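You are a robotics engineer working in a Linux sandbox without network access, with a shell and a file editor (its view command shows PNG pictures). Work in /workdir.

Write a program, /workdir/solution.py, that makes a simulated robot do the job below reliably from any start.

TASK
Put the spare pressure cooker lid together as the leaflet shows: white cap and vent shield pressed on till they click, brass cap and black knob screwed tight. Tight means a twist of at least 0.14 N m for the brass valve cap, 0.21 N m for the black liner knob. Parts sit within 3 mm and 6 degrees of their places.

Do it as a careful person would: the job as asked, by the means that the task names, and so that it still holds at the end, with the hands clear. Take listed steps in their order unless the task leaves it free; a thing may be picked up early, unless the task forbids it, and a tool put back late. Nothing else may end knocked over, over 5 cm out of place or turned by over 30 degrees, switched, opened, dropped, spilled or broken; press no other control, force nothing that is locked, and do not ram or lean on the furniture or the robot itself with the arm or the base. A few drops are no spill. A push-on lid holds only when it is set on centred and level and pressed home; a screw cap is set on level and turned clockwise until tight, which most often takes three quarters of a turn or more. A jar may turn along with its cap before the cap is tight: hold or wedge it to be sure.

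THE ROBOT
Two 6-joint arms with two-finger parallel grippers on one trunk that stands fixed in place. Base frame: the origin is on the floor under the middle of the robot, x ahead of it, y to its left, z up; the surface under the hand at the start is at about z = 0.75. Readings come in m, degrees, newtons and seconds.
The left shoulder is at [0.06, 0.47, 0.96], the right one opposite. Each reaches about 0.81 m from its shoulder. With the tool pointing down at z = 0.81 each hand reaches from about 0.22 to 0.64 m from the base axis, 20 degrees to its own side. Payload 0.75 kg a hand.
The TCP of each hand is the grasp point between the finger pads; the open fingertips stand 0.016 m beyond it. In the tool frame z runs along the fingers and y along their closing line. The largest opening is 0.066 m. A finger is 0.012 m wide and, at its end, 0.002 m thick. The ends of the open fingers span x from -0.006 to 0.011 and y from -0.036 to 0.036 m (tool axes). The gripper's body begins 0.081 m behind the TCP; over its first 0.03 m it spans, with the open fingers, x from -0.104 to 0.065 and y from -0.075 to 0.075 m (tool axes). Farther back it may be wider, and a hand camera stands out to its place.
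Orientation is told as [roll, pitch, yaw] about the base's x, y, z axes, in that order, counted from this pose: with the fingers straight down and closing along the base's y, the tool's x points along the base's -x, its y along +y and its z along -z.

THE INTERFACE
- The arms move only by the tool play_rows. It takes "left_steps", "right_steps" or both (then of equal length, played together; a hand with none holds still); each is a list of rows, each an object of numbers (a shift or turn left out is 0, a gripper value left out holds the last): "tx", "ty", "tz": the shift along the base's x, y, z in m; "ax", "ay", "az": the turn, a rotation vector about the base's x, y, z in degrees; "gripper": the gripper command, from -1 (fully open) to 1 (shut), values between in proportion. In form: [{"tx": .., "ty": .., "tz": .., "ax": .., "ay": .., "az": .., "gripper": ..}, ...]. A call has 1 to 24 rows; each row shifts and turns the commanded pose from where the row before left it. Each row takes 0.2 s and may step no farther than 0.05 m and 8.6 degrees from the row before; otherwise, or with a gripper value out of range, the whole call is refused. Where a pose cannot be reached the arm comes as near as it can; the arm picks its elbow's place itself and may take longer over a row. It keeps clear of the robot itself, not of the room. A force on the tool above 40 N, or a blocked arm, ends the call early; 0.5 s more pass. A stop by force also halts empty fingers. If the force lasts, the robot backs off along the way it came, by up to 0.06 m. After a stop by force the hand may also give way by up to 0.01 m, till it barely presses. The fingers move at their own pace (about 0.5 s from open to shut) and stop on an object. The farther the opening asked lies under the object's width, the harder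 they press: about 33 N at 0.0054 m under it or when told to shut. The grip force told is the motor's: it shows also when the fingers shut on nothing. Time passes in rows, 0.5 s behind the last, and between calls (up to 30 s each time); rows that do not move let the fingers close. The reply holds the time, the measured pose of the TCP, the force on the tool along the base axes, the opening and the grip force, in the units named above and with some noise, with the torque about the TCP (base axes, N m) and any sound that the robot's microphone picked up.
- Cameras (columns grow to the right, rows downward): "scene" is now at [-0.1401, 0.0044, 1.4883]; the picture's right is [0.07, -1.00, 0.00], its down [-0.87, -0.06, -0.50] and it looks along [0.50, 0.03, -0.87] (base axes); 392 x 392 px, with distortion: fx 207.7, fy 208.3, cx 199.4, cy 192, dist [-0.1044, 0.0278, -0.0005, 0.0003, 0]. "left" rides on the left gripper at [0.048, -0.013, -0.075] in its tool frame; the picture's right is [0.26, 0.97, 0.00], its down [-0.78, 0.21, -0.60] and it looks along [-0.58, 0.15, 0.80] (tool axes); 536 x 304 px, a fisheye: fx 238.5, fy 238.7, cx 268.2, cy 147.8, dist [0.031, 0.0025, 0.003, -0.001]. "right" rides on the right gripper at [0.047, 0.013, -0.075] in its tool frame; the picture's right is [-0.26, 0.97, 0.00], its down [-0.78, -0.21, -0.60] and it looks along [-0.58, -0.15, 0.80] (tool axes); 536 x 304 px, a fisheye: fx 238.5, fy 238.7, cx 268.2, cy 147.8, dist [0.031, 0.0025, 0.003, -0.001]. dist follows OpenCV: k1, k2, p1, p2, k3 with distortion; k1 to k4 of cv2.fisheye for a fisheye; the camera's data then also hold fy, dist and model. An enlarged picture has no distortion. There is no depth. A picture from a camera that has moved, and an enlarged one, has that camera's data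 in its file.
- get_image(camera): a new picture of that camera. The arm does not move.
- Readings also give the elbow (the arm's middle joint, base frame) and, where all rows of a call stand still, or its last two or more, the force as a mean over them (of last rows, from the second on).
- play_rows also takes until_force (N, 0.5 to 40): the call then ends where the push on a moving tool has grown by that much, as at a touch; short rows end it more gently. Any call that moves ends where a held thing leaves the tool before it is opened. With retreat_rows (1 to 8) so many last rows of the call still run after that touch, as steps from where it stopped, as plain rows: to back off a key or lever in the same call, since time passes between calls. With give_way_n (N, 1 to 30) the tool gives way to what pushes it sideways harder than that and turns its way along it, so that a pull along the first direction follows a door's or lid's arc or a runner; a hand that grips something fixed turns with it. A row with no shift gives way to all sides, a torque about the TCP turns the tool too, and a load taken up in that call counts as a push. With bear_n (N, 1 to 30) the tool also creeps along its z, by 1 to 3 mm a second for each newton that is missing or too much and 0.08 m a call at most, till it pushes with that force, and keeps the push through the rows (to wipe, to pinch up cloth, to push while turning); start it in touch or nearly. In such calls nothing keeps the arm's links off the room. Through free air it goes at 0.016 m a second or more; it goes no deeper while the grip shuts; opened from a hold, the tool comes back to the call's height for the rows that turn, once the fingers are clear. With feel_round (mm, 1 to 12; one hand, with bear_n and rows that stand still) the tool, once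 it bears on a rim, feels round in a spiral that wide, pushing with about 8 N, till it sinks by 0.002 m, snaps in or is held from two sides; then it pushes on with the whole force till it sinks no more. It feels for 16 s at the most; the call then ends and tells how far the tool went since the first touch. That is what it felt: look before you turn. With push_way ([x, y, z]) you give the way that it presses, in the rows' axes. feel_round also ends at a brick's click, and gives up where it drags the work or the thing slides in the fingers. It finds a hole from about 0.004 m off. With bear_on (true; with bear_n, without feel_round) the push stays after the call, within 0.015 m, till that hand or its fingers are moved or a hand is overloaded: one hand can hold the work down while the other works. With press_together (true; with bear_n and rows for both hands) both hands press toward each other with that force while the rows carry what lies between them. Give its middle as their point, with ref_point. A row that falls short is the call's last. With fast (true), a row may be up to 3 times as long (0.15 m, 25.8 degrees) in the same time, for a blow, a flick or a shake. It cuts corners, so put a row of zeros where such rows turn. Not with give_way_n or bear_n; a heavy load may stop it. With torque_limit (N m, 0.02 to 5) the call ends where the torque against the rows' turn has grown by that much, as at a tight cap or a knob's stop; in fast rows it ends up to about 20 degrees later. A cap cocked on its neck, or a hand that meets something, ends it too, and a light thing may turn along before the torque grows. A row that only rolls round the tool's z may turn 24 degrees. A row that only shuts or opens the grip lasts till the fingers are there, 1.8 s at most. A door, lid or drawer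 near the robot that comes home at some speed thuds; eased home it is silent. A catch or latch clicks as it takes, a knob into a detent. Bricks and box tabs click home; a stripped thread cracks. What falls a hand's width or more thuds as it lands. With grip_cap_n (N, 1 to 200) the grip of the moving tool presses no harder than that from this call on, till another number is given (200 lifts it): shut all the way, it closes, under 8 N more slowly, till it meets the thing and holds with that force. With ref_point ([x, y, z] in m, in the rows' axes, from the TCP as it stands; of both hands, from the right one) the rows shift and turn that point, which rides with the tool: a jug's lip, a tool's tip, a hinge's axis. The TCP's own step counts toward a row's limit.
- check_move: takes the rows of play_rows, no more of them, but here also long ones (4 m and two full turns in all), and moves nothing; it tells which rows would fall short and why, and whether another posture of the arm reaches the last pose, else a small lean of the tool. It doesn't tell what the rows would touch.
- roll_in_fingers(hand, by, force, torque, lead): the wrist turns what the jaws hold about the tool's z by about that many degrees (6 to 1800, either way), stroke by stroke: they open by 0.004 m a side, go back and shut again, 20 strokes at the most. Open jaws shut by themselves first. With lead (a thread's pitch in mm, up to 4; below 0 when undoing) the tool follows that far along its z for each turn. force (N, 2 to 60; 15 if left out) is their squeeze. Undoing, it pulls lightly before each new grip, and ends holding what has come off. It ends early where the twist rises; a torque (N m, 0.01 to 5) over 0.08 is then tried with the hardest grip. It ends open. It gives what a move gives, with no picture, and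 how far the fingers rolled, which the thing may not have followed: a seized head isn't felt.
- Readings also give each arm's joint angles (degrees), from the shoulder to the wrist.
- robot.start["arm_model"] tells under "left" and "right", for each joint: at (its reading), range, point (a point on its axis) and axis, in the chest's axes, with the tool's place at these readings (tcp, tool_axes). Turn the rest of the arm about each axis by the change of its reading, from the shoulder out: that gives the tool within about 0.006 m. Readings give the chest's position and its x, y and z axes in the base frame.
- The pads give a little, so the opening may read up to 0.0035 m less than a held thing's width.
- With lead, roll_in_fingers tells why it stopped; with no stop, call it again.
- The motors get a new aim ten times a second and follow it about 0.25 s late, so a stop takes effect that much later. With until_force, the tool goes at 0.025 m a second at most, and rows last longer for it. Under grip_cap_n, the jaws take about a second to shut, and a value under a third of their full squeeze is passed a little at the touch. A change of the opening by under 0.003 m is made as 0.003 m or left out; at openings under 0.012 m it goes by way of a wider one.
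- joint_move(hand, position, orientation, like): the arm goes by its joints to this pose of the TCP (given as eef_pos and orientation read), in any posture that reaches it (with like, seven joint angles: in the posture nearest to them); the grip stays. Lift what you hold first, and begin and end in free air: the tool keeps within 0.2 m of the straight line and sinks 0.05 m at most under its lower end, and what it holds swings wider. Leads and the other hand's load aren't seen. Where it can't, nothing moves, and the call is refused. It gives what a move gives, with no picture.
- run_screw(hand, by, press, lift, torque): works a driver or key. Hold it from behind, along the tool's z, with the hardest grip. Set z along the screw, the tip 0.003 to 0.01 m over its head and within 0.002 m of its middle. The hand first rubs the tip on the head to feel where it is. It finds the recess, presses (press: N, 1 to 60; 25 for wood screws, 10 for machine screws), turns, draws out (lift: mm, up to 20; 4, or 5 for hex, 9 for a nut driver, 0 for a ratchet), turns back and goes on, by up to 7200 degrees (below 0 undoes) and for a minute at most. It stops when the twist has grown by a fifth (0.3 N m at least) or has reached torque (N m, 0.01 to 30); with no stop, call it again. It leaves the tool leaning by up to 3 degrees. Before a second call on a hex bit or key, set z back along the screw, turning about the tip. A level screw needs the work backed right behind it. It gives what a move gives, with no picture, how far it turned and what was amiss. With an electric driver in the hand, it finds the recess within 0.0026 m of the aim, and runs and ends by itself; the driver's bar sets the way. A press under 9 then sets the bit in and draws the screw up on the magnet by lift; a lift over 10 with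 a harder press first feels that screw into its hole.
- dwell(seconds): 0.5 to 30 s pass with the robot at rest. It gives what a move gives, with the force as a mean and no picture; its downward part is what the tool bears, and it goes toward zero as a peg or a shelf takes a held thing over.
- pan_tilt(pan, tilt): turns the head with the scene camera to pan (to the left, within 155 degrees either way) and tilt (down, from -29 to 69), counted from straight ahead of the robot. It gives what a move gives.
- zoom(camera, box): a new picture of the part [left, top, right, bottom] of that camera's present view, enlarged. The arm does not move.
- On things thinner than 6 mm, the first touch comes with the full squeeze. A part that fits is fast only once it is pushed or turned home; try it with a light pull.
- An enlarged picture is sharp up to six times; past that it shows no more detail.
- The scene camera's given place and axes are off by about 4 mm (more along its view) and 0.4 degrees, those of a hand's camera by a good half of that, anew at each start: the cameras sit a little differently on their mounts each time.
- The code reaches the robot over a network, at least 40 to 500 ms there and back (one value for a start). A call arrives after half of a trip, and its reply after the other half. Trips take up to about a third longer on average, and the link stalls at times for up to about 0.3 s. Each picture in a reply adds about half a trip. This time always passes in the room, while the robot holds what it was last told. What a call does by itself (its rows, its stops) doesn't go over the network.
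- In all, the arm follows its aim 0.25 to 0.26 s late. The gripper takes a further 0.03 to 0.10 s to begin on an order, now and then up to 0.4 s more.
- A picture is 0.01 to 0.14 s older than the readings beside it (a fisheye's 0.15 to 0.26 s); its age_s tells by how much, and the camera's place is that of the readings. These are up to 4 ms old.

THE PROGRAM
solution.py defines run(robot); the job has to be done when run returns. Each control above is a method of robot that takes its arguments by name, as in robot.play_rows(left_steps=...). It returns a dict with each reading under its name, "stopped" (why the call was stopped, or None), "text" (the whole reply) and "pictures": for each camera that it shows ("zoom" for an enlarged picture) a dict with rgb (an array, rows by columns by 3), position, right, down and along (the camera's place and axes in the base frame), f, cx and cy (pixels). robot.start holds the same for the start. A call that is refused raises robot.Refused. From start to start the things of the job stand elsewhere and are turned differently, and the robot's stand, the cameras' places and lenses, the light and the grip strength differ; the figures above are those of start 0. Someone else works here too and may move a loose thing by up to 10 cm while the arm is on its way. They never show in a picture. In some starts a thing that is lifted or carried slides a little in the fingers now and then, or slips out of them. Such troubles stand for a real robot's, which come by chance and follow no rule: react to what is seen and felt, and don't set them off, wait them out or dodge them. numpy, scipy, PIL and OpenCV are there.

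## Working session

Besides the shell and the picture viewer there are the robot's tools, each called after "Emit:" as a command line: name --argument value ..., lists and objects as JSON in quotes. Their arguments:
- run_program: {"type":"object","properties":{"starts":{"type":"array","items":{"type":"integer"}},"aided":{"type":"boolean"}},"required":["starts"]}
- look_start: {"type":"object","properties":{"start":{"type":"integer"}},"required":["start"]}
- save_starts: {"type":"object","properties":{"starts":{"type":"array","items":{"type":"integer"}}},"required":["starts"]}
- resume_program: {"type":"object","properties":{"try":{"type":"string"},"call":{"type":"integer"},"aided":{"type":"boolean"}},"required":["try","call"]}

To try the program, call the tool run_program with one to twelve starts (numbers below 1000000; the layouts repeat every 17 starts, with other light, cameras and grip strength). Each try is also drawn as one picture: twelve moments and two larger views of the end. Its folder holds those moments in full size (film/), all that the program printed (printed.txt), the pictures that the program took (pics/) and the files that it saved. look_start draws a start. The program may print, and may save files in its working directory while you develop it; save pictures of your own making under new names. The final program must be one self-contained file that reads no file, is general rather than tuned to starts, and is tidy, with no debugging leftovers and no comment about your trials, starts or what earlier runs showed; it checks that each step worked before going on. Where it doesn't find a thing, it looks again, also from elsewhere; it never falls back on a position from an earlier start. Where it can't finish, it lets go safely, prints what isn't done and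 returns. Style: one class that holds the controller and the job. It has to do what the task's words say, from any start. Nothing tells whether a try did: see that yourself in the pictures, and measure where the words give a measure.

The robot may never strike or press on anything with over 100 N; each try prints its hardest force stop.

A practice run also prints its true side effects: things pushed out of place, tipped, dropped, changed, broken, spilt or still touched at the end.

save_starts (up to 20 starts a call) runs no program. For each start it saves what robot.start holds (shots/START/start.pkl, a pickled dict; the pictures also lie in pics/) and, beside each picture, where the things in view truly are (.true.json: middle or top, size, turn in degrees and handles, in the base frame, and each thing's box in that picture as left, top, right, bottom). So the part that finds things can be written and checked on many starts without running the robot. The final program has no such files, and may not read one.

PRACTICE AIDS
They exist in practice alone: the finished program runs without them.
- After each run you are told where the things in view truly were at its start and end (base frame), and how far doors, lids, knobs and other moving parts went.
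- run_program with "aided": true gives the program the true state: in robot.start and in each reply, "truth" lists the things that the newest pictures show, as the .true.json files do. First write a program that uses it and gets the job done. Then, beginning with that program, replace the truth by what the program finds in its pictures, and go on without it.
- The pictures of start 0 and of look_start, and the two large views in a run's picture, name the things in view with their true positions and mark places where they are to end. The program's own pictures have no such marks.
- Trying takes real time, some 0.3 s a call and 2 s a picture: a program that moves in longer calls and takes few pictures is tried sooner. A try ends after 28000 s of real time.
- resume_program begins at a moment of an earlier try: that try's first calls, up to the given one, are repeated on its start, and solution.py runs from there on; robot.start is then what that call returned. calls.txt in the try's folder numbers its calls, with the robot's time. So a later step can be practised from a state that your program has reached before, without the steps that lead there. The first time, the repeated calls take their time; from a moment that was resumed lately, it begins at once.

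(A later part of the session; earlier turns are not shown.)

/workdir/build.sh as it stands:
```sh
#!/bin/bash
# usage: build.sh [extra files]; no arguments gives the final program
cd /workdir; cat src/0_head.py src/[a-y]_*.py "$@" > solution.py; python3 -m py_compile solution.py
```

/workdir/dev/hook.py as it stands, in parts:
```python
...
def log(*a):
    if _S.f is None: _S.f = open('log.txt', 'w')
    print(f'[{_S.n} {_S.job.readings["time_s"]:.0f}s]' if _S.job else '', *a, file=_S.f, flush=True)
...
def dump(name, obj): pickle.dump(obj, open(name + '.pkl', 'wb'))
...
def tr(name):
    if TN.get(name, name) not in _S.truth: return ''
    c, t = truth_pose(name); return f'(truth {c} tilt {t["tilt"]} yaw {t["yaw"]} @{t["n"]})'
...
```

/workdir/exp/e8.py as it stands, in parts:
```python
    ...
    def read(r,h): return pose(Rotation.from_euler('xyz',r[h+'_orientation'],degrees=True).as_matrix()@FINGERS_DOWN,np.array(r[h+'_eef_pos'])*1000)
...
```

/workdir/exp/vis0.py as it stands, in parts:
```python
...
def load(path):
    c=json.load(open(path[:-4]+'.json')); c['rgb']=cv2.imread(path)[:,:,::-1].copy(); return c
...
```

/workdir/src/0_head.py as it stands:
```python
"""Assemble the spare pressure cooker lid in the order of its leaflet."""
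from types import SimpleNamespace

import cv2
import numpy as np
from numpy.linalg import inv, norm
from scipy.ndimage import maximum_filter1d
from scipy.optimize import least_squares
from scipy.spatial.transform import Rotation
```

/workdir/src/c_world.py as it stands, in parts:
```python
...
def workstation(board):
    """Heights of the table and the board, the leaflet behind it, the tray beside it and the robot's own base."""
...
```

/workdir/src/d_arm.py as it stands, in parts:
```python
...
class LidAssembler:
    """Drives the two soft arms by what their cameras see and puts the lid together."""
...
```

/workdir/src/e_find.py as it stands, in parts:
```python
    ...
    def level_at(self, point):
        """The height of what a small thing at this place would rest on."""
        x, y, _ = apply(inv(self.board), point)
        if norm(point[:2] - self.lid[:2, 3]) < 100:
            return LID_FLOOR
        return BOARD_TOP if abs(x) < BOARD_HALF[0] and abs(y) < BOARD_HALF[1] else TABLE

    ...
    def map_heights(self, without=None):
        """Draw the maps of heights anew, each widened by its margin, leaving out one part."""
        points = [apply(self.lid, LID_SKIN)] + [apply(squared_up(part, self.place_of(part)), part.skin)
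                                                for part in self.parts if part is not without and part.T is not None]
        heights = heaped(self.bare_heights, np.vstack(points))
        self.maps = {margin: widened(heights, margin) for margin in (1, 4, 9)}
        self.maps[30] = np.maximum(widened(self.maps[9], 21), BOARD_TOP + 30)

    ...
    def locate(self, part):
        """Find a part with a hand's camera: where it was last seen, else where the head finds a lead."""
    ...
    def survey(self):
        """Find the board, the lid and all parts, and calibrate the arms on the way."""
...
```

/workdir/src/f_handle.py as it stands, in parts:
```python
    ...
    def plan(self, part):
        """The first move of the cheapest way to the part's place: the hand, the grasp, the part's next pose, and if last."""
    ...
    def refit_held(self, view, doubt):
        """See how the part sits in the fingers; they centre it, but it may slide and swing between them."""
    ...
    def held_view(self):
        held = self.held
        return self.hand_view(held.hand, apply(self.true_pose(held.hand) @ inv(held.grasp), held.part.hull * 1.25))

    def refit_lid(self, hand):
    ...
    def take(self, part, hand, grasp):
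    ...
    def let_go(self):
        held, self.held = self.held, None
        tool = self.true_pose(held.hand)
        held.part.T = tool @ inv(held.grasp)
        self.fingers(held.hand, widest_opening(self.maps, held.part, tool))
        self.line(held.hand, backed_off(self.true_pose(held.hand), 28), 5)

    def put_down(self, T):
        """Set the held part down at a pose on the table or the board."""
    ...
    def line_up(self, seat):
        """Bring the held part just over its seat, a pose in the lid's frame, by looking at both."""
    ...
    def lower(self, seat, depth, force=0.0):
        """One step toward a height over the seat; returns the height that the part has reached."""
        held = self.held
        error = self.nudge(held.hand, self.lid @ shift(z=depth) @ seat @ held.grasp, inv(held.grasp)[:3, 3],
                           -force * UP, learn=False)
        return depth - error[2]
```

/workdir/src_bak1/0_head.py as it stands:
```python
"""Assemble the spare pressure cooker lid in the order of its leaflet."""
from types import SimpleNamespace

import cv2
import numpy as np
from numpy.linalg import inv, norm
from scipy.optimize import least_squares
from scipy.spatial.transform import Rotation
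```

```bash
cd /workdir && cat src/e_find.py src/f_handle.py
```

```text
    # Finding things

    def loose_parts(self):
        return [part for part in self.parts if not part.fitted]

    def level_at(self, point):
        """The height of what a small thing at this place would rest on."""
        x, y, _ = apply(inv(self.board), point)
        if norm(point[:2] - self.lid[:2, 3]) < 100:
            return LID_FLOOR
        return BOARD_TOP if abs(x) < BOARD_HALF[0] and abs(y) < BOARD_HALF[1] else TABLE

    def find_board(self):
        field = np.array([[x, y, BOARD_TOP] for x in (200, 800) for y in (-720, 720)])
        self.gains['scene'] = tint(self.scene_view(field), [(x, y, TABLE) for x in (240, 280) for y in range(-300, 301, 20)])
        view = self.scene_view(field)
        green = cv2.morphologyEx(colours(view.rgb)['green'].astype(np.uint8), cv2.MORPH_OPEN, np.ones((2, 2)))
        _, labels, stats, _ = cv2.connectedComponentsWithStats(green)
        if len(stats) < 2:
            raise RuntimeError('the green board is not in sight')
        points = on_level(view, np.argwhere(labels == 1 + stats[1:, cv2.CC_STAT_AREA].argmax())[:, ::-1], BOARD_TOP)
        centre, sides, angle = cv2.minAreaRect(points[:, :2].astype(np.float32))
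        yaw = wrap(2 * (angle * DEG + (sides[0] > sides[1]) * np.pi / 2)) / 2
        self.board = pose(turn(2, yaw), np.r_[centre, BOARD_TOP])
        view = self.scene_view(apply(self.board, BOARD_CORNERS * 1.2))
        self.board = align([view], board_edges(), self.board, [20, 20, 0.01, 1e-4, 1e-4, 3 * DEG], windows=(8, 5, 3)).T
        return view

    def find_large(self, overview, thing, level, turns):
        """Search the board for a large thing, and fit it in a closer picture."""
        places = apply(self.board, [(x, y, 0) for x in (-120, 0, 120) for y in np.arange(-420, 421, 120)])
        slid = [slid_level(overview, thing.shape, laid(thing, np.eye(3), at, level), thing.middle,
                           int(75 * scale(overview, at))) for at in places]
        slid.sort(key=lambda s: -s[0] * colour_match(overview, thing, s[1]))
        fits = []
        for _, T in slid[:6]:
            if all(norm(T[:3, 3] - fit.T[:3, 3]) > 40 and fit.score < 0.45 for fit in fits):
                view = self.scene_view(apply(T, thing.hull * (1.3, 1.3, 1)))
                starts = [T @ pose(turn(2, yaw)) for yaw in np.arange(turns) * 2 * np.pi / turns]
                fits.append(search(view, thing, starts, 20, [20, 20, 2, 0.1 * DEG, 0.1 * DEG, 10 * DEG])[0])
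        best = max(fits, key=lambda fit: fit.score)
        if best.score < 0.25:
            raise RuntimeError(f'the {thing.name} is not in sight')
        hide(overview, apply(best.T, thing.hull))
        return laid(thing, best.T[:3, :3], best.T[:3, 3], level)

    def find_small(self, wanted):
        """Rate each small thing that the head sees as each wanted part, and keep the likeliest places as leads."""
        spots = []
        for x, y in [(x, y) for x in (-220, 50) for y in (-420, -140, 140, 420)]:
            view = self.scene_view(apply(self.board, [(x, y, 0)]), 84)
            for b in BOARD_SOCKETS:
                hide(view, apply(self.board, surface([b], None)), 0)
            for b in self.lid_shape():
                if b.profile[:, 0].max() < 50:
                    hide(view, apply(self.lid, surface([b], None)), 1)
            for part in self.loose_parts():
                if part.T is not None and part.colour != 'blue':
                    hide(view, apply(part.T, part.hull), 0)
            for pixel, strength in zip(*blobs(view, 10 * scale(view, apply(self.board, (x, y, 0))))):
                at = on_level(view, pixel, BOARD_TOP + 5)
                at = on_level(view, pixel, self.level_at(at) + 10)
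                local = apply(inv(self.board), at)
                if in_picture(view, pixel, 15) and at[0] > 190 and local[0] < 165 and -620 < local[1] < 550:
                    spots.append((np.abs(pixel - len(view.rgb) / 2).max(), at, view))
        distinct = []
        for _, at, view in sorted(spots, key=lambda spot: spot[0]):
            if all(norm(at - other) > 12 for other, _ in distinct):
                distinct.append((at, view))
        for part in sorted(wanted, key=lambda part: (part.colour == 'grey', -part.radius)):
            leads = []
            for at, view in distinct:
                starts = [laid(part, R, at, self.level_at(at)) for R in attitudes((0, 90, 180), 10)]
                leads.append((search(view, part, starts, 22, [10, 10, 1.5, 8 * DEG, 8 * DEG, 15 * DEG])[0], view))
            part.leads = [fit for fit, _ in sorted(leads, key=lambda lead: -lead[0].score) if fit.score > 0.1]
            for view in {id(view): view for _, view in distinct}.values() if part.leads else ():
                hide(view, apply(part.leads[0].T, part.hull), 0)

    def place_of(self, part):
        return self.lid @ pose(p=part.place) if part.fitted else part.T

    def map_heights(self, without=None):
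        """Draw the maps of heights anew, each widened by its margin, leaving out one part."""
        points = [apply(self.lid, LID_SKIN)] + [apply(squared_up(part, self.place_of(part)), part.skin)
                                                for part in self.parts if part is not without and part.T is not None]
        heights = heaped(self.bare_heights, np.vstack(points))
        self.maps = {margin: widened(heights, margin) for margin in (1, 4, 9)}
        self.maps[30] = np.maximum(widened(self.maps[9], 21), BOARD_TOP + 30)

    def look_at(self, point, back, others=()):
        """Bring a hand's camera to see a point that far beyond its pads, from another side than in other views."""
        R = tool_axes(*np.meshgrid(SPINS[::2], np.arange(-10, 41, 10) * DEG)).reshape(-1, 3, 3)
        tools, costs = pose(R, point - R @ (PAD + back * UP)), []
        sight_line = np.linspace(PAD + back * UP, self.arms['left'].mount[:3, 3], 20)[4:]
        cloud = np.vstack([fingertips(FULL_OPENING), behind_fingertips(FULL_OPENING)])
        for hand in HANDS:
            eyes = unit(apply(tools, self.arms[hand].mount[:3, 3]) - point)
            costs.append(awkwardness(hand, tools) + 3 * (np.arccos(eyes[:, 2]) - 40 * DEG) ** 2
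                         + 0.002 * norm(self.true_pose(hand)[:3, 3] - point)
                         + 5 * (headroom(self.maps[9], tools, sight_line) < 0)
                         + np.where(headroom(self.maps[30], tools, cloud) > 0, 0, 2)
                         + np.where(headroom(self.maps[9], tools, cloud) > 8, 0, np.inf)
                         + sum(4 * np.maximum(eyes @ unit(view.T[:3, 3] - point) - 0.6, 0) for view in others))
        if not np.isfinite(np.min(costs)):
            return self.look_at(point, back + 30, others) if back < 250 else None
        side, k = np.unravel_index(np.argmin(costs), (2, len(tools)))
        self.go(HANDS[side], tools[k])
        return HANDS[side]

    def inspect(self, part, lead):
        """Look closely for a part near a pose, from more sides if it is unclear; true if it is there."""
        centre, views, found = apply(lead, part.middle), [], []
        while len(views) < 3:
            hand = self.look_at(centre, 110 if part.large else 55, views)
            if hand is None:
                return False
            view = self.hand_view(hand, ball(centre, part.radius + 32))
            views.append(view)
            levels = {self.level_at(at) for at in ball(centre, 1 if part.large else 18)}
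            ways = attitudes((0,), 1) if part.large else attitudes((0, 90, 180), 18) + attitudes((28, 152), 8)
            ways = [turn(2, yaw) for yaw in SPINS] if part.keyed else ways
            tilt = 1.5 * DEG if part.large else 6 * DEG
            starts = [laid(part, R, centre, level) for R in ways for level in levels]
            fits = search(view, part, starts, 22, [20, 20, 4, tilt, tilt, 10 * DEG], 6)
            fits += [rated([shrunk(view, 5 / scale(view, centre))], part, T, [4, 4, 3, tilt, tilt, 5 * DEG], windows=(9, 6, 4, 2, 2))
                     for T in found]
            best = max(fits, key=lambda fit: fit.score)
            rival = max([fit.score for fit in fits if fit.T[:3, 2] @ best.T[:3, 2] < 0.9], default=0)
            if part.name == 'plunger':
                rival = max([fit.score for fit in fits if abs(fit.T[:3, 2] @ best.T[:3, 2]) < 0.9], default=0)
            agreed = any(abs(T[:3, 2] @ best.T[:3, 2]) > 0.95 if part.name == 'plunger' else T[:3, 2] @ best.T[:3, 2] > 0.95
                         for T in found)
            if best.score > (0.42 if agreed else max(0.58, rival + 0.08)):
                part.T = best.T
                if part.name == 'plunger' and spring_side(view, part, best.T) < 0:
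                    part.T = best.T @ pose(turn(0, np.pi), 2 * part.middle)
                return True
            if best.score < 0.25:
                return False
            found.append(best.T)
            centre = apply(best.T, part.middle)
        return False

    def locate(self, part):
        """Find a part with a hand's camera: where it was last seen, else where the head finds a lead."""
        for attempt in range(4):
            leads = [part.T] * (attempt == 0 and part.T is not None) + [fit.T for fit in part.leads[:3]]
            part.leads, tried = [], []
            for lead in leads:
                if all(norm(apply(lead, part.middle) - other) > 20 for other in tried):
                    tried.append(apply(lead, part.middle))
                    self.map_heights()
                    if self.inspect(part, lead):
                        return
            part.T = None
            for hand in HANDS:
                self.park(hand)
            if part.large:
                part.leads = [SimpleNamespace(T=self.find_large(self.scene_view(apply(self.board, BOARD_CORNERS * 1.2)),
                                                                part, BOARD_TOP, 36 if part.keyed else 1))]
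            else:
                self.find_small([part])
        raise RuntimeError(f'the {part.name} is not to be found')

    def survey(self):
        """Find the board, the lid and all parts, and calibrate the arms on the way."""
        for hand in HANDS:
            self.anchor(hand)
            self.park(hand)
        self.call('pan_tilt', pan=0, tilt=48)
        self.lenses['scene'] = self.call('get_image', camera='scene')['pictures']['scene']
        overview = self.find_board()
        ring, plate = (part for part in self.parts if part.large)
        ring.T = self.find_large(overview, ring, BOARD_TOP, 1)
        self.lid = self.find_large(overview, LID, LID_FLOOR + LID.hull[:, 2].min(), 36)
        plate.T = self.find_large(overview, plate, BOARD_TOP, 36)
        small = [part for part in self.parts if not part.large]
        self.find_small(small)
        self.bare_heights = workstation(self.board)
        self.map_heights()
        self.calibrate()
        self.board = self.scene_fix @ self.board
        self.bare_heights = workstation(self.board)
        for part in self.parts:
            for fit in part.leads:
                fit.T = self.scene_fix @ fit.T
            part.T = self.scene_fix @ part.T if part.large else part.leads[0].T if part.leads else None
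        for part in sorted(small, key=lambda part: 0 if part.T is None else part.T[1, 3]):
            self.locate(part)

    # Taking and putting

    def stages(self, part):
        """Free poses on the table or the board at which a part can be put down and gripped anew."""
        ways = [turn(2, yaw) for yaw in SPINS[::4]] if part.keyed else [np.eye(3)]
        ways += attitudes((90,), 12) if lean(part.T) > 60 * DEG and not part.large else []
        places = [(x, y) for x in ((275, 500) if part.large else (255, 320)) for y in range(-360, 361, 60 if part.large else 90)]
        poses = []
        for at in np.array(places + [part.T[:2, 3]] * part.large, float):
            level = self.level_at(at)
            round_it = [at + (part.radius + (0 if part.large else 20)) * share * np.array([np.cos(a), np.sin(a)])
                        for a in SPINS for share in np.linspace(0, 1, 12)]
            heights = self.maps[9][cells(np.array(round_it))]
            if heights.max() < level + 1 and level < LID_FLOOR and (heights > level - 1).mean() > 0.8:
                poses += [laid(part, R, at, level) for R in ways]
        return poses

    def plan(self, part):
        """The first move of the cheapest way to the part's place: the hand, the grasp, the part's next pose, and if last."""
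        self.map_heights(without=part)
        pitch, holds = grasps(part)
        poses = [squared_up(part, part.T), self.lid @ pose(p=part.place + part.drop * UP)]
        costs = [grasp_costs(self.maps, part, T) for T in poses]
        for hand, failed in part.failed_grasps:
            likeness = ((poses[0] @ holds)[..., :3, :3] * failed[:3, :3]).sum((-1, -2))
            costs[0][HANDS.index(hand)] += 1.5 * (likeness > 2.7)
        costs[1] += np.where(pitch > -1 * DEG, ((pitch - 25 * DEG) / (30 * DEG)) ** 2, 0.7 if part.large else np.inf)[:, None]

        def brief(cost):
            return cost if part.keyed else cost.min(-1, keepdims=True)

        if not (brief(costs[0]) + brief(costs[1])).min() < 1.5:
            stages = self.stages(part)
            poses += stages
            costs += [grasp_costs(self.maps, part, T) for T in stages]
        table = np.array([brief(cost).ravel() for cost in costs])
        onward = np.array([1.5 + (row + table).min(1) for row in table])
        to_go = np.where(np.arange(len(poses)) == 1, 0, np.inf)
        for _ in range(3):
            to_go[2:] = (onward[2:] + to_go).min(1, initial=np.inf)
        goal = int(np.argmin(onward[0] + to_go))
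        if not np.isfinite(onward[0, goal] + to_go[goal]):
            raise RuntimeError(f'no hand can bring the {part.name} to its place')
        side, kind, spin = np.unravel_index(np.argmin(table[0] + table[goal]), brief(costs[0]).shape)
        spins = (spin, spin) if part.keyed else (costs[0][side, kind].argmin(), costs[goal][side, kind].argmin())
        own_turn = pose(inv(part.T[:3, :3]) @ poses[0][:3, :3])
        grasp = own_turn @ holds[kind, spins[0]]
        return HANDS[side], grasp, poses[goal] @ holds[kind, spins[1]] @ inv(grasp), goal == 1

    def refit_loose(self, hand, part):
        """Look once more at a part that the hand is about to take."""
        view = self.hand_view(hand, ball(apply(part.T, part.middle), part.radius + 14))
        spread = [4, 4, 3] + [(0.7 if part.large else 1.5) * DEG] * 2 + [6 * DEG]
        fit = search(view, part, [part.T], 5, spread)[0]
        if fit.score < 0.35:
            raise RuntimeError(f'the {part.name} is no longer where it was')
        part.T = fit.T

    def refit_held(self, view, doubt):
        """See how the part sits in the fingers; they centre it, but it may slide and swing between them."""
        part, known = self.held.part, inv(self.held.grasp)
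        local = SimpleNamespace(**{**vars(view), 'T': inv(view.tool) @ view.T})
        local = shrunk(local, 6 / scale(local, PAD))
        spread = [doubt, 0.4, doubt, 1.5 * DEG, 3 * doubt * DEG, 1.5 * DEG]
        starts = [moved(known, np.r_[x, 0, z, 0, swung * DEG, 0], part.grip)
                  for x, z, swung in [(0, 0, 0), (2, 0, 0), (-2, 0, 0), (0, 2, 0), (0, -2, 0), (0, 4, 0), (0, 0, 8), (0, 0, -8)]]
        fits = [align([local], part.shape, T, spread, apply(self.held.grasp, PAD), known, (8, 5, 3, 2, 2)) for T in starts]
        fit = max(fits, key=lambda fit: fit.score)
        if fit.score < 0.25:
            raise RuntimeError(f'the {part.name} does not show between the fingers')
        self.held.grasp = inv(fit.T)
        return fit

    def held_view(self):
        held = self.held
        return self.hand_view(held.hand, apply(self.true_pose(held.hand) @ inv(held.grasp), held.part.hull * 1.25))

    def refit_lid(self, hand):
        view = self.hand_view(hand, apply(self.lid, ball(0, 110) * (1, 1, 0.2)))
        if self.held:
            T, part = view.tool @ inv(self.held.grasp), self.held.part
            if part.grip[1]:
                for sector in np.array_split(np.argsort(np.arctan2(part.hull[:, 1], part.hull[:, 0])), 24):
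                    hide(view, apply(T, part.hull[sector]), 6)
            else:
                hide(view, apply(T, part.hull), 4)
        spread = [8, 8, 4, 1 * DEG, 1 * DEG, 5 * DEG]
        small = shrunk(view, 1.2 / scale(view, self.lid[:3, 3]))
        starts = [self.lid, align([small], self.lid_shape(), self.lid, spread, windows=(8, 5, 3)).T,
                  slid_level(small, self.lid_shape(), self.lid, (0, 0, 0), 10)[1]]
        fit = max((align([view], self.lid_shape(), T, spread, prior=self.lid, windows=(5, 3, 2, 2)) for T in starts),
                  key=lambda fit: fit.score)
        if fit.score < 0.35:
            raise RuntimeError('the lid is not where it was')
        self.lid = fit.T
        return view, fit

    def grip(self, part, hand):
        width = self.fingers(hand, 0)
        if not part.width - 5 < width < part.width + 2:
            raise RuntimeError(f'the fingers shut to {width:.1f} mm on the {part.name}')

    def take(self, part, hand, grasp):
        self.map_heights(without=part)
        self.fingers(hand, widest_opening(self.maps, part, squared_up(part, part.T) @ grasp))
        self.map_heights()
        self.go(hand, backed_off(part.T @ grasp, 32))
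        self.refit_loose(hand, part)
        self.line(hand, backed_off(part.T @ grasp, 12), 5)
        self.refit_loose(hand, part)
        part.failed_grasps.append((hand, part.T @ grasp))
        self.settle(hand, backed_off(part.T @ grasp, 10), within=1.5)
        self.line(hand, part.T @ grasp, 3)
        if norm(self.settle(hand, part.T @ grasp)[:3]) > 2.5:
            raise RuntimeError(f'the fingers do not get round the {part.name}')
        self.grip(part, hand)
        step = difference(inv(part.T) @ self.true_pose(hand), grasp, PAD)
        closing = grasp[:3, 1]
        slid = moved(grasp, np.r_[step[:3] - closing * (step[:3] @ closing), closing * (step[3:] @ closing)], PAD)
        self.held = SimpleNamespace(hand=hand, part=part, grasp=slid)
        self.line(hand, shift(z=15) @ self.true_pose(hand), 4)
        self.refit_held(self.held_view(), 1.5)
        part.failed_grasps.pop()
        self.map_heights(without=part)

    def let_go(self):
        held, self.held = self.held, None
        tool = self.true_pose(held.hand)
        held.part.T = tool @ inv(held.grasp)
        self.fingers(held.hand, widest_opening(self.maps, held.part, tool))
        self.line(held.hand, backed_off(self.true_pose(held.hand), 28), 5)

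    def put_down(self, T):
        """Set the held part down at a pose on the table or the board."""
        hand, part = self.held.hand, self.held.part
        self.go(hand, shift(z=12) @ T @ self.held.grasp)
        self.refit_held(self.held_view(), 1.5)
        foot = apply(inv(self.held.grasp), part.middle)
        self.line(hand, shift(z=3) @ T @ self.held.grasp, 3)
        self.settle(hand, shift(z=3) @ T @ self.held.grasp, foot, 1.2)
        for depth in (0, 1.5, 2.5):
            if self.nudge(hand, shift(z=-depth) @ T @ self.held.grasp, foot, learn=False)[2] < -1.3 and depth:
                break
        self.let_go()

    def line_up(self, seat):
        """Bring the held part just over its seat, a pose in the lid's frame, by looking at both."""
        hand, part = self.held.hand, self.held.part
        self.go(hand, self.lid @ shift(z=part.entry + 10) @ seat @ self.held.grasp)
        for height in (4, 2):
            self.refit_held(self.held_view(), 1.5)
            self.refit_lid(hand)
            target = self.lid @ shift(z=part.entry + height) @ seat @ self.held.grasp
            self.line(hand, target, 3) if height > 2 else None
            self.settle(hand, target, inv(self.held.grasp)[:3, 3], 1.0 if height > 2 else 0.4)

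    def lower(self, seat, depth, force=0.0):
        """One step toward a height over the seat; returns the height that the part has reached."""
        held = self.held
        error = self.nudge(held.hand, self.lid @ shift(z=depth) @ seat @ held.grasp, inv(held.grasp)[:3, 3],
                           -force * UP, learn=False)
        return depth - error[2]
```

```bash
cd /workdir && cat dev/hook.py exp/e11.py mont.py; ls runs/016_start51; cat runs/016_start51/log.txt | tail -40; cat shots/0/pics/*scene.true.json | head -150
```

```text
# ---- development hooks
import pickle, time, traceback
np.set_printoptions(precision=2, suppress=True, linewidth=200)
_LOG = []; _S = SimpleNamespace(job=None, n=0, truth={}, f=None, data=[], t0=time.time())
def log(*a):
    if _S.f is None: _S.f = open('log.txt', 'w')
    print(f'[{_S.n} {_S.job.readings["time_s"]:.0f}s]' if _S.job else '', *a, file=_S.f, flush=True)
def slim(v): return SimpleNamespace(**{k: x for k, x in vars(v).items() if k not in ('gx', 'gy', 'smooth', 'maps')})
def fat(v):
    w = make_view(v.rgb, v.f, v.centre, v.T); vars(w).update(vars(v)); return w
def dump(name, obj): pickle.dump(obj, open(name + '.pkl', 'wb'))
def overlay(view, items, z=1):
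    im = cv2.resize(view.rgb[:, :, ::-1], None, fx=z, fy=z, interpolation=cv2.INTER_CUBIC).copy()
    for c in cv2.findContours(view.hidden.copy(), cv2.RETR_LIST, cv2.CHAIN_APPROX_SIMPLE)[0]: cv2.polylines(im, [(c * z).astype(np.int32)], True, (255, 160, 0), 1)
    for (shape, T), col in zip(items, [(255, 0, 255), (0, 255, 255), (255, 255, 0), (0, 0, 255)] * 9):
        uv = traced(view, shape, T, 5 / z / scale(view, T[:3, 3]))[1]
        for u in uv[in_picture(view, uv)]: cv2.circle(im, tuple(np.round(((u + .5) * z - .5) * 8).astype(int)), 7, col, -1, cv2.LINE_AA, 3)
    return im
def snap(tag, view, items, text=''):
    im = overlay(view, items); cv2.putText(im, f'{_S.n} {tag} {text}', (3, 14), 0, .5, (0, 0, 0), 3); cv2.putText(im, f'{_S.n} {tag} {text}', (3, 14), 0, .5, (0, 255, 255), 1)
    cv2.imwrite(f'v{_S.n:04d}_{tag}.jpg', im)
def desc(T): return f'{np.round(T[:3, 3], 1)} lean {lean(T) / DEG:.1f} az {np.arctan2(T[1, 2], T[0, 2]) / DEG:.0f} yaw {np.arctan2(T[1, 0], T[0, 0]) / DEG:.1f}'
def wrap_method(name, after=None, before=None):
    old = getattr(LidAssembler, name, None)
    if old is None: return
    def new(self, *a, **k):
        _S.job = self
        if before: before(self, *a, **k)
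        r = old(self, *a, **k)
        if after: after(self, r, *a, **k)
        return r
    setattr(LidAssembler, name, new)
def _call(self, r, control, **k):
    _S.n += 1
    for t in r.get('truth') or []: _S.truth[t['name']] = dict(t, n=_S.n)
    if r.get('stopped'): log('STOPPED', control, r['stopped'])
    known = ('time_s', 'left_', 'right_', 'chest', 'head pan', 'truth')
    extra = [l for l in r['text'].splitlines() if l.strip() and not l.startswith(known) and 'joints allow' not in l]
    if extra and control not in ('zoom', 'get_image'): log('TEXT', control, ' | '.join(extra)[:400])
wrap_method('call', _call)
TN=dict(zip(['red float','white cap','plunger','brass cap','vent shield','sealing ring','liner plate','black knob'],['red float','white float cap','safety valve plunger','brass valve cap','vent shield','blue sealing ring','aluminum liner plate','black liner knob']))
DU = np.r_[1, 1, 1, DEG, DEG, DEG]
def truth_pose(name):
    t = _S.truth[TN.get(name, name)]; return np.array(t['centre']) * 1000, t
def tr(name):
    if TN.get(name, name) not in _S.truth: return ''
    c, t = truth_pose(name); return f'(truth {c} tilt {t["tilt"]} yaw {t["yaw"]} @{t["n"]})'
def _view(s, r, *a, **k): _S.view = r
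wrap_method('hand_view', _view)
wrap_method('sight_lid', lambda s, r, view, doubt: log('lid', round(r.score, 2), desc(r.T)) if r.score < .5 else 0)
wrap_method('calibrate_mount', lambda s, r, h: log('mount', h, r) if not r else 0)
wrap_method('calibrate', lambda s, r: log('calib', desc(s.lid), tr('spare cooker lid'), *[s.arms[h].errors / DEG for h in HANDS], s.gains))
wrap_method('find_small', lambda s, r, wanted, *a: log('leads', [(p.name, [(round(float(f.score), 2), apply(f.T, p.middle).round()) for f in p.leads[:2]]) for p in wanted]))
wrap_method('inspect', lambda s, r, p, lead: (log('inspect', p.name, r, *((apply(p.T, p.middle).round(1), f'lean {lean(p.T)/DEG:.1f}') if r else ()), tr(p.name)), snap('insp', _S.view, [(p.shape, p.T if r else lead)], p.name)))
def _plan(s, r, p):
    h, g, T, last = r
    log('PLAN', p.name, h, 'last' if last else 'stage', f'pitch {np.arctan2(np.hypot(*g[:2, 2]), -g[2, 2]) / DEG * -np.sign(g[2, 0]):.0f}', 'q pick', (joints(h, p.T @ g) / DEG).round(), 'put', (joints(h, T @ g) / DEG).round(), desc(T))
wrap_method('plan', _plan)
def _pre(s, *a, **k): _S.old = SimpleNamespace(lid=s.lid, grasp=s.held.grasp if s.held else None)
wrap_method('refit_loose', lambda s, r, h, p: (log(' loose', difference(p.T, _S.oldT, p.middle) / DU), snap('loose', _S.view, [(p.shape, p.T)], p.name)), lambda s, h, p: setattr(_S, 'oldT', p.T))
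wrap_method('refit_held', lambda s, r, v, *a: (log(f' held {r.score:.2f}', difference(r.T, inv(_S.old.grasp), s.held.part.grip) / DU), snap('held', v, [(s.held.part.shape, v.tool @ r.T)], f'{r.score:.2f}')), _pre)
wrap_method('refit_lid', lambda s, r, *a, **k: (log(f' lidfit {r[1].score:.2f}', difference(s.lid, _S.old.lid) / DU), snap('lid', r[0], [(s.lid_shape(), s.lid)], f'{r[1].score:.2f}')), _pre)
wrap_method('settle', lambda s, r, h, *a, **k: log(f' settle {_S.n - _S.n0}x', r / DU), lambda s, *a, **k: setattr(_S, 'n0', _S.n))
wrap_method('fingers', lambda s, r, h, o: log(f' fingers {o:.1f} -> {r:.1f} F {s.readings[h + "_grip_force"]}'))
def forces(s, h): return f'F {np.array(s.readings[h + "_contact_force"])} M {np.array(s.readings[h + "_moment"])}'
def _lower(s, r, seat, depth, force=0):
    h = s.held.hand; log(f' lower to {depth:.1f} push {force:.0f} -> {r:.1f}', (difference(s.true_pose(h) @ inv(s.held.grasp), s.lid @ seat) / DU).round(1), forces(s, h))
wrap_method('lower', _lower)
def run(robot):
    j=LidAssembler(robot); _S.job=j
    for t in robot.start['truth']: _S.truth[t['name']]=t
    try:
        j.survey(); log('time',time.time()-_S.t0); dump('state',{k:v for k,v in vars(j).items() if k not in ('robot','maps','readings','bare_heights')})
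        for p in j.parts[:1]:
            while True:
                j.locate(p)
                h,g,T,last=j.plan(p); j.take(p,h,g)
                if last: break
                j.put_down(T)
            seat=inv(j.lid)@T; j.line_up(seat)
            for d in np.r_[np.arange(p.entry-1,-4,-2.5)]: j.lower(seat,d)
            j.let_go(); j.refit_lid(h); log(tr(p.name),tr('spare cooker lid'))
    except Exception: log(traceback.format_exc())
import sys, cv2, numpy as np
def mont(files, out, cols=2, scale=1.0):
    ims=[cv2.imread(f) if isinstance(f,str) else f for f in files]
    ims=[cv2.resize(i,None,fx=scale,fy=scale,interpolation=cv2.INTER_CUBIC) for i in ims]
    h=max(i.shape[0] for i in ims); w=max(i.shape[1] for i in ims)
    rows=(len(ims)+cols-1)//cols
    M=np.zeros((rows*h,cols*w,3),np.uint8)
    for k,i in enumerate(ims):
        r,c=divmod(k,cols); M[r*h:r*h+i.shape[0],c*w:c*w+i.shape[1]]=i
        if isinstance(files[k],str): cv2.putText(M,files[k].split('/')[-1][:-4],(c*w+2,r*h+12),0,0.4,(0,255,255),1)
    cv2.imwrite(out,M)
if __name__=='__main__':
    mont(sys.argv[4:], sys.argv[1], int(sys.argv[2]), float(sys.argv[3]))
calls.txt
film
film.png
log.txt
pics
printed.txt
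solution.py
state.pkl
v0063_insp.jpg
v0069_insp.jpg
v0074_insp.jpg
v0076_insp.jpg
v0078_insp.jpg
v0080_insp.jpg
v0082_insp.jpg
v0085_loose.jpg
v0087_loose.jpg
v0093_held.jpg
v0095_held.jpg
v0096_lid.jpg
v0100_held.jpg
v0101_lid.jpg
v0115_lid.jpg
[22 18s] leads [('red float', [(0.82, array([373., 121., 762.]))]), ('white cap', [(0.72, array([398.,  37., 770.])), (0.71, array([407.,  38., 758.]))]), ('plunger', [(0.68, array([ 351., -223.,  763.])), (0.68, array([ 351., -223.,  763.]))]), ('brass cap', [(0.86, array([ 462., -167.,  777.])), (0.86, array([ 462., -167.,  777.]))]), ('vent shield', [(0.64, array([ 351., -242.,  763.])), (0.63, array([ 351., -242.,  763.]))]), ('black knob', [(0.73, array([ 372., -388.,  761.])), (0.73, array([ 372., -388.,  761.]))])]
[61 129s] calib [540.2  29.2 796. ] lean 0.0 az 0 yaw 0.2 (truth [538.  30. 797.] tilt 0 yaw -90.0 @61) [ 0.38 -0.33 -0.22 -1.11 -0.3   3.44  0.38  0.5   0.21] [ 0.04 -0.34 -0.15 -0.17 -0.47 -1.36  0.34  0.57  0.53] {'scene': array([1.05, 0.99, 0.97]), 'right': array([1.01, 0.99, 1.  ]), 'left': array([0.93, 1.  , 1.07])}
[63 135s] inspect black knob True [ 368.1 -380.6  762.2] lean 0.1 (truth [ 366. -382.  760.] tilt 0 yaw -46.0 @63)
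[69 154s] inspect vent shield True [ 348.7 -236.7  764.5] lean 179.8 (truth [ 347. -237.  762.] tilt 180 yaw 35.0 @69)
[74 166s] inspect plunger True [ 348.9 -219.8  764.9] lean 2.3 (truth [ 347. -219.  763.] tilt 0 yaw -154.0 @74)
[76 170s] inspect brass cap True [ 458.5 -165.2  777.9] lean 0.3 (truth [ 456. -164.  776.] tilt 0 yaw 66.0 @76)
[78 175s] inspect white cap True [398.1  37.  769.8] lean 0.4 (truth [395.  38. 769.] tilt 0 yaw 148.0 @78)
[80 179s] inspect red float True [373.5 120.7 761.7] lean 0.2 (truth [370. 121. 762.] tilt 0 yaw -53.0 @80)
[80 179s] time 116.79396605491638
[82 182s] inspect red float True [373.7 120.7 761.7] lean 0.2 (truth [370. 121. 762.] tilt 0 yaw -53.0 @82)
[82 182s] PLAN red float right last pitch 35 q pick [ 61.  56.  60.   7.  29. -12.] put [41. 54. 54.  4. 37. -7.] [570.3 -16.7 799.8] lean 0.0 az -90 yaw -22.3
[83 183s]  fingers 28.4 -> 28.0 F 0.1
[85 186s]  loose [-0.21 -0.    0.72 -0.08  0.01 -0.  ]
[87 189s]  loose [ 1.22 -0.6  -0.07 -0.11 -0.35  0.02]
[87 189s]  settle 0x [ 0.67  0.75 -0.87 -0.01 -0.54  0.21]
[90 194s]  settle 2x [-0.3   0.21  0.29  0.21 -0.28  0.43]
[91 195s]  fingers 0.0 -> 11.0 F 32.0
[93 197s]  held 0.77 [-0.01 -0.17 -0.53  0.04 -0.11 -0.02]
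[95 202s]  held 0.75 [-0.07 -0.05  0.18  0.05  0.1  -0.04]
[96 202s]  lidfit 0.63 [ 0.48 -0.09  0.75 -0.18  0.18 -0.09]
[99 208s]  settle 2x [-0.25  0.17  0.95  0.11  0.25 -0.06]
[100 208s]  held 0.75 [-0.03 -0.01  0.06 -0.02 -0.02  0.02]
[101 208s]  lidfit 0.63 [-0.18  0.16  0.16  0.21  0.11  0.2 ]
[106 216s]  settle 5x [ 0.18  0.11  0.04  0.05 -0.   -0.04]
[107 217s]  lower to 9.2 push 0 -> 10.1 [-0.1 -0.3 10.1 -0.1  0.1  0. ] F [-7.  -5.   1.5] M [-0.06 -0.06 -0.03]
[108 219s]  lower to 6.7 push 0 -> 8.9 [ 0.3 -0.1  8.9 -0.1  0.1 -0. ] F [-10.4  -7.3   3.4] M [-0.08 -0.01 -0.02]
[109 220s]  lower to 4.2 push 0 -> 5.8 [ 0.7  0.3  5.8  0.1  0.2 -0.1] F [-1.1 -0.4  2.8] M [ 0.05  0.08 -0.01]
[110 222s]  lower to 1.7 push 0 -> 3.8 [ 0.8  0.3  3.8  0.1  0.2 -0.3] F [1.4 1.  2.6] M [-0.03  0.17  0.  ]
[111 223s]  lower to -0.8 push 0 -> 1.0 [ 0.6  0.1  1.  -0.1  0.1  0.1] F [-7.3 -6.   2. ] M [ 0.04 -0.19  0.  ]
[112 225s]  lower to -3.3 push 0 -> -0.7 [ 1.2  0.6 -0.7  0.2  0.1 -0.1] F [-5.6 -5.2  4.5] M [ 0.13 -0.18 -0.01]
[113 226s]  fingers 28.4 -> 28.0 F 0.1
[115 228s]  lidfit 0.62 [-0.26 -0.01  0.11  0.   -0.11 -0.21]
[115 228s] (truth [568. -16. 811.] tilt 0 yaw -78.0 @115) (truth [538.  30. 797.] tilt 0 yaw -90.0 @115)
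{"time_s": 0.0, "things": [{"name": "red float", "centre": [0.37, 0.121, 0.762], "size": [0.012, 0.012, 0.024], "yaw": -53.0, "tilt": 0, "foot_top_z": [0.75, 0.774]}, {"name": "safety valve plunger", "centre": [0.347, -0.219, 0.763], "size": [0.01, 0.01, 0.026], "yaw": -154.0, "tilt": 0, "foot_top_z": [0.75, 0.776]}, {"name": "blue sealing ring", "centre": [0.603, 0.408, 0.772], "size": [0.208, 0.208, 0.02], "yaw": 79.0, "tilt": 0, "foot_top_z": [0.762, 0.782], "box": [106, 111, 149, 145]}, {"name": "aluminum liner plate", "centre": [0.648, -0.308, 0.771], "size": [0.17, 0.17, 0.018], "yaw": -8.0, "tilt": 0, "foot_top_z": [0.762, 0.78], "box": [259, 118, 291, 143]}, {"name": "white float cap", "centre": [0.395, 0.038, 0.769], "size": [0.02, 0.02, 0.015], "yaw": 148.0, "tilt": 0, "foot_top_z": [0.762, 0.777]}, {"name": "brass valve cap", "centre": [0.456, -0.164, 0.776], "size": [0.027, 0.027, 0.029], "yaw": 66.0, "tilt": 0, "foot_top_z": [0.762, 0.791], "box": [243, 152, 250, 161]}, {"name": "vent shield", "centre": [0.347, -0.237, 0.762], "size": [0.026, 0.026, 0.025], "yaw": 35.0, "tilt": 180, "foot_top_z": [0.75, 0.775], "box": [261, 176, 268, 184]}, {"name": "black liner knob", "centre": [0.366, -0.382, 0.76], "size": [0.032, 0.032, 0.021], "yaw": -46.0, "tilt": 0, "foot_top_z": [0.75, 0.771], "box": [293, 175, 301, 183]}, {"name": "spare cooker lid", "centre": [0.538, 0.03, 0.797], "size": [0.224, 0.224, 0.071], "yaw": -90.0, "tilt": 0, "foot_top_z": [0.762, 0.833], "box": [178, 117, 229, 156]}, {"name": "green prep board", "centre": [0.563, 0.03, 0.762], "size": [0.84, 0.34, 0.024], "yaw": -90.0, "tilt": 0, "foot_top_z": [0.75, 0.774], "box": [108, 112, 298, 175]}]}
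```

View /workdir/runs/016_start51/film.png

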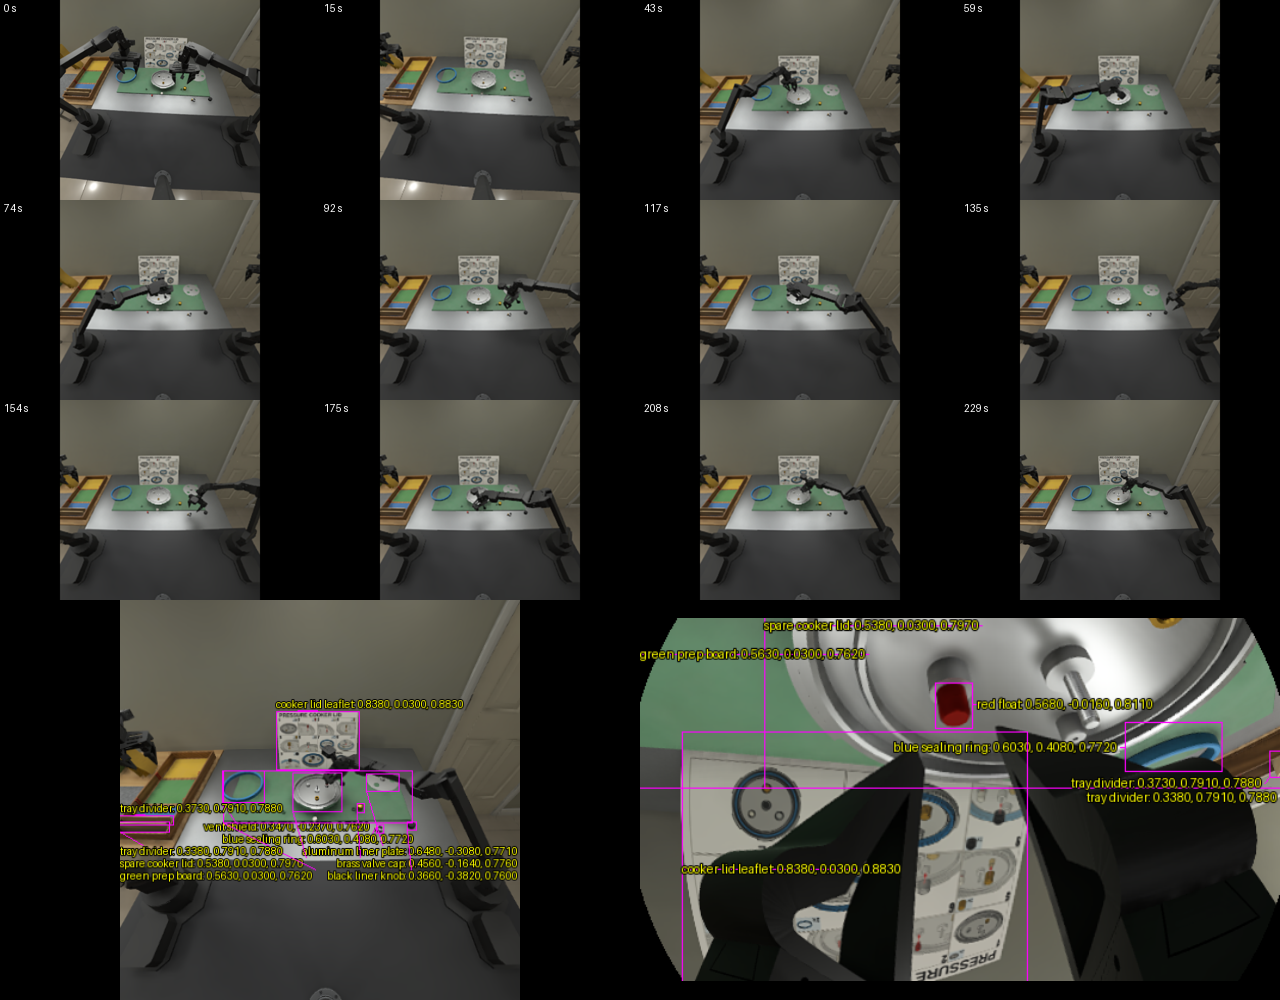

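```bash
cd /workdir/runs/016_start51 && python3 ../../mont.py /workdir/tmp/m.png 3 0.7 v0087_loose.jpg v0093_held.jpg v0096_lid.jpg v0100_held.jpg v0101_lid.jpg v0115_lid.jpg; cat printed.txt | head -30; tail -5 calls.txt
```

```text
111 223.1 s play_rows
112 224.6 s play_rows
113 226.1 s play_rows
114 228.5 s play_rows
115 228.7 s zoom
```

View /workdir/tmp/m.png

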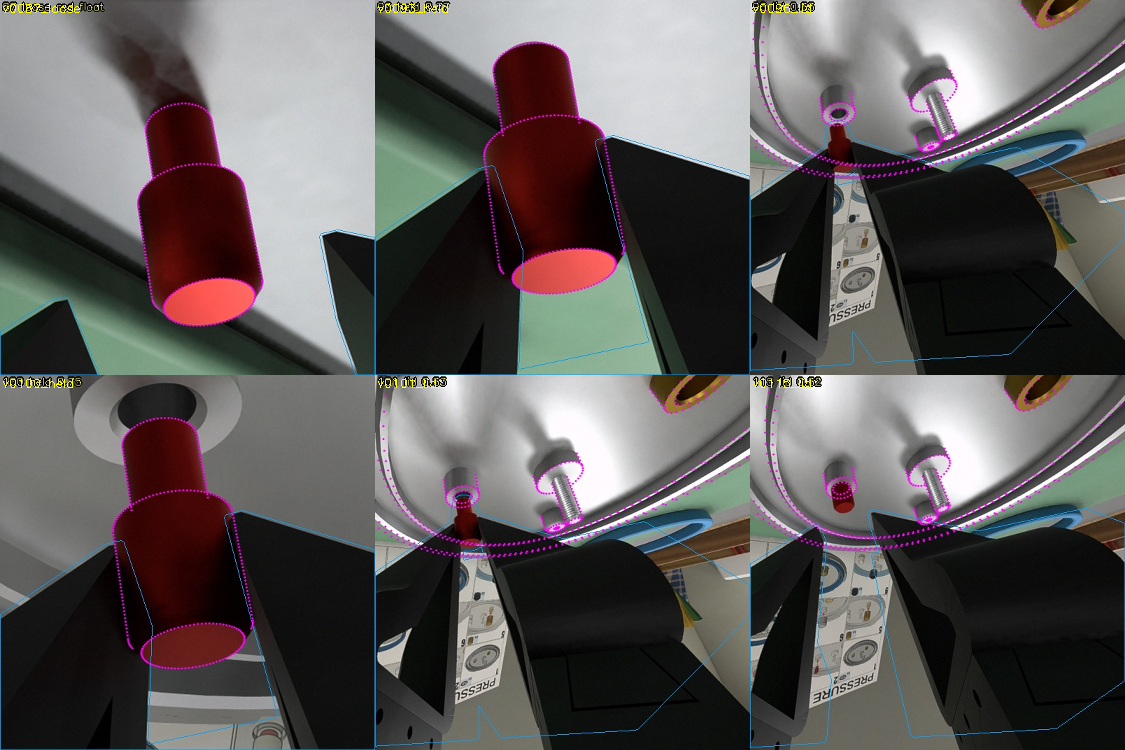

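```bash
cd /workdir && python3 - <<'E'
import re
s=open('src/f_handle.py').read()
s=s.replace("level = self.level_at(at)\n            round_it","level = self.level_at(np.r_[at, 0])\n            round_it")
open('src/f_handle.py','w').write(s)
s=open('dev/hook.py').read()
s+='''
def save(j, tag=''):
    dump(f'state{_S.n}{tag}', ({k: v for k, v in vars(j).items() if k not in ('robot', 'maps', 'readings', 'bare_heights')}, _S.n, _S.truth))
def begin(robot, path=None):
    if path is None:
        j = LidAssembler(robot); _S.job = j
        for t in robot.start.get('truth') or []: _S.truth[t['name']] = dict(t, n=0)
        return j
    j = LidAssembler.__new__(LidAssembler); _S.job = j
    state, _S.n, _S.truth = pickle.load(open(path, 'rb')); vars(j).update(state)
    j.robot, j.readings = robot, dict(robot.start); j.bare_heights = workstation(j.board); j.map_heights(without=j.held.part if j.held else None)
    return j
'''
open('dev/hook.py','w').write(s)
E
cat > exp/e12.py <<'E'
def run(robot):
    j=begin(robot)
    try:
        j.survey(); log('time',time.time()-_S.t0); save(j)
        for p in j.parts[:4]:
            while True:
                j.locate(p)
                h,g,T,last=j.plan(p); j.take(p,h,g)
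                if last: break
                j.put_down(T)
            seat=inv(j.lid)@T; j.line_up(seat); save(j)
            for d in np.r_[np.arange(p.entry-1,-4,-2.5)]: j.lower(seat,d)
            if p.fixing=='press':
                j.sounds=''
                for f in range(4,33,4):
                    z=j.lower(seat,0,f); j.refit_held(j.held_view(),1.5); log(tr(p.name),tr('spare cooker lid'))
                    if 'click' in j.sounds: break
                j.lower(seat,z,0)
            if p.fixing=='screw':
                j.refit_held(j.held_view(),1.5); log(tr(p.name),tr('spare cooker lid')); save(j); return
            j.let_go(); j.refit_lid(h); log(tr(p.name),tr('spare cooker lid')); p.fitted=True; save(j)
    except Exception: log(traceback.format_exc())
E
./build.sh dev/hook.py exp/e12.py
```

```text
(no output)
```

Emit:
run_program --starts '[51]' --aided true

```text
start 51: the program ran to its end; ended at 259 s after 133 calls; force stops 0; side effects: relid float cap is still touched; picture: runs/017_start51/film.png
truly, at the start (base frame, m): red float middle [0.37, 0.121, 0.762], turned -53.0 degrees; safety valve plunger middle [0.347, -0.219, 0.763], turned -154.0 degrees; blue sealing ring middle [0.603, 0.408, 0.772], turned 79.0 degrees; aluminum liner plate middle [0.648, -0.308, 0.771], turned -8.0 degrees; white float cap middle [0.395, 0.038, 0.769], turned 148.0 degrees; brass valve cap middle [0.456, -0.164, 0.776], turned 66.0 degrees; vent shield middle [0.347, -0.237, 0.762], turned 35.0 degrees; black liner knob middle [0.366, -0.382, 0.76], turned -46.0 degrees; spare cooker lid middle [0.538, 0.03, 0.797], turned -90.0 degrees; green prep board middle [0.563, 0.03, 0.762], turned -90.0 degrees
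truly, at the end (base frame, m): red float middle [0.568, -0.016, 0.811], turned -76.0 degrees; safety valve plunger middle [0.347, -0.219, 0.763], turned -154.0 degrees; blue sealing ring middle [0.603, 0.408, 0.772], turned 79.0 degrees; aluminum liner plate middle [0.648, -0.308, 0.771], turned -9.0 degrees; white float cap middle [0.395, 0.039, 0.77], turned 148.0 degrees; brass valve cap middle [0.456, -0.164, 0.776], turned 66.0 degrees; vent shield middle [0.347, -0.237, 0.762], turned 35.0 degrees; black liner knob middle [0.366, -0.382, 0.76], turned -46.0 degrees; spare cooker lid middle [0.538, 0.03, 0.797], turned -90.0 degrees; green prep board middle [0.563, 0.03, 0.762], turned -90.0 degrees; tray divider middle [0.373, 0.791, 0.788], turned -90.0 degrees; tray divider middle [0.338, 0.791, 0.788], turned -90.0 degrees; cooker lid leaflet middle [0.838, 0.03, 0.883], turned -90.0 degrees
```

```bash
cd /workdir/runs/017_start51 && sed -n '/PLAN red/,$p' log.txt | tail -n +22 | cut -c1-220; ls *.jpg | tail -5
```

```text
[119 236s]  lidfit 0.63 [-0.13 -0.29 -0.3   0.06  0.01 -0.02]
[119 236s] (truth [568. -16. 811.] tilt 0 yaw -76.0 @119) (truth [538.  30. 797.] tilt 0 yaw -90.0 @119)
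[121 240s] inspect white cap True [397.9  37.1 770.2] lean 0.4 (truth [395.  38. 769.] tilt 0 yaw 148.0 @121)
[121 240s] PLAN white cap right last pitch 35 q pick [ 64.  49.  74. -40.  36.  70.] put [41. 54. 53.  4. 38. -7.] [570.5 -17.  813.8] lean 0.2 az 34 yaw 22.6
[122 242s]  fingers 36.5 -> 37.0 F 0.1
[124 246s]  loose [ 0.51 -0.69  0.27 -0.03 -0.07  0.01]
[126 248s]  loose [-0.04  0.26  0.48  0.03 -0.08  0.01]
[126 248s]  settle 0x [ 0.89  0.39 -1.76  0.03 -0.37  0.1 ]
[132 258s]  settle 5x [-0.06  0.44  0.41  0.26 -0.28  0.16]
[133 259s]  fingers 0.0 -> 15.0 F 32.2
[133 259s] Traceback (most recent call last):
  File "solution.py", line 1455, in run
    h,g,T,last=j.plan(p); j.take(p,h,g)
                          ~~~~~~^^^^^^^
  File "solution.py", line 1319, in take
    self.grip(part, hand)
    ~~~~~~~~~^^^^^^^^^^^^
  File "solution.py", line 1304, in grip
    raise RuntimeError(f'the fingers shut to {width:.1f} mm on the {part.name}')
RuntimeError: the fingers shut to 15.0 mm on the white cap

v0102_lid.jpg
v0119_lid.jpg
v0121_insp.jpg
v0124_loose.jpg
v0126_loose.jpg
```

```bash
cd /workdir && ls runs/017_start51/*.pkl && sed -i 's/part.width - 5 < width/part.width - 8 < width/' src/f_handle.py && cat > exp/e12.py <<'E'
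def run(robot):
    j=begin(robot,'/workdir/runs/017_start51/state119.pkl')
    try:
        for p in j.parts[1:4]:
            while True:
                j.locate(p)
                h,g,T,last=j.plan(p); j.take(p,h,g)
                if last: break
                j.put_down(T)
            seat=inv(j.lid)@T; j.line_up(seat); save(j)
            for d in np.r_[np.arange(p.entry-1,-4,-2.5)]: j.lower(seat,d)
            if p.fixing=='press':
                j.sounds=''
                for f in range(4,33,4):
                    z=j.lower(seat,0,f); j.refit_held(j.held_view(),1.5); log(tr(p.name),tr('spare cooker lid'))
                    if 'click' in j.sounds: break
                j.lower(seat,z,0)
            if p.fixing=='screw':
                j.refit_held(j.held_view(),1.5); log(tr(p.name),tr('spare cooker lid')); save(j); return
            j.let_go(); j.refit_lid(h); log(tr(p.name),tr('spare cooker lid')); p.fitted=True; save(j)
    except Exception: log(traceback.format_exc())
E
./build.sh dev/hook.py exp/e12.py
```

```text
runs/017_start51/state110.pkl
runs/017_start51/state119.pkl
runs/017_start51/state80.pkl
```

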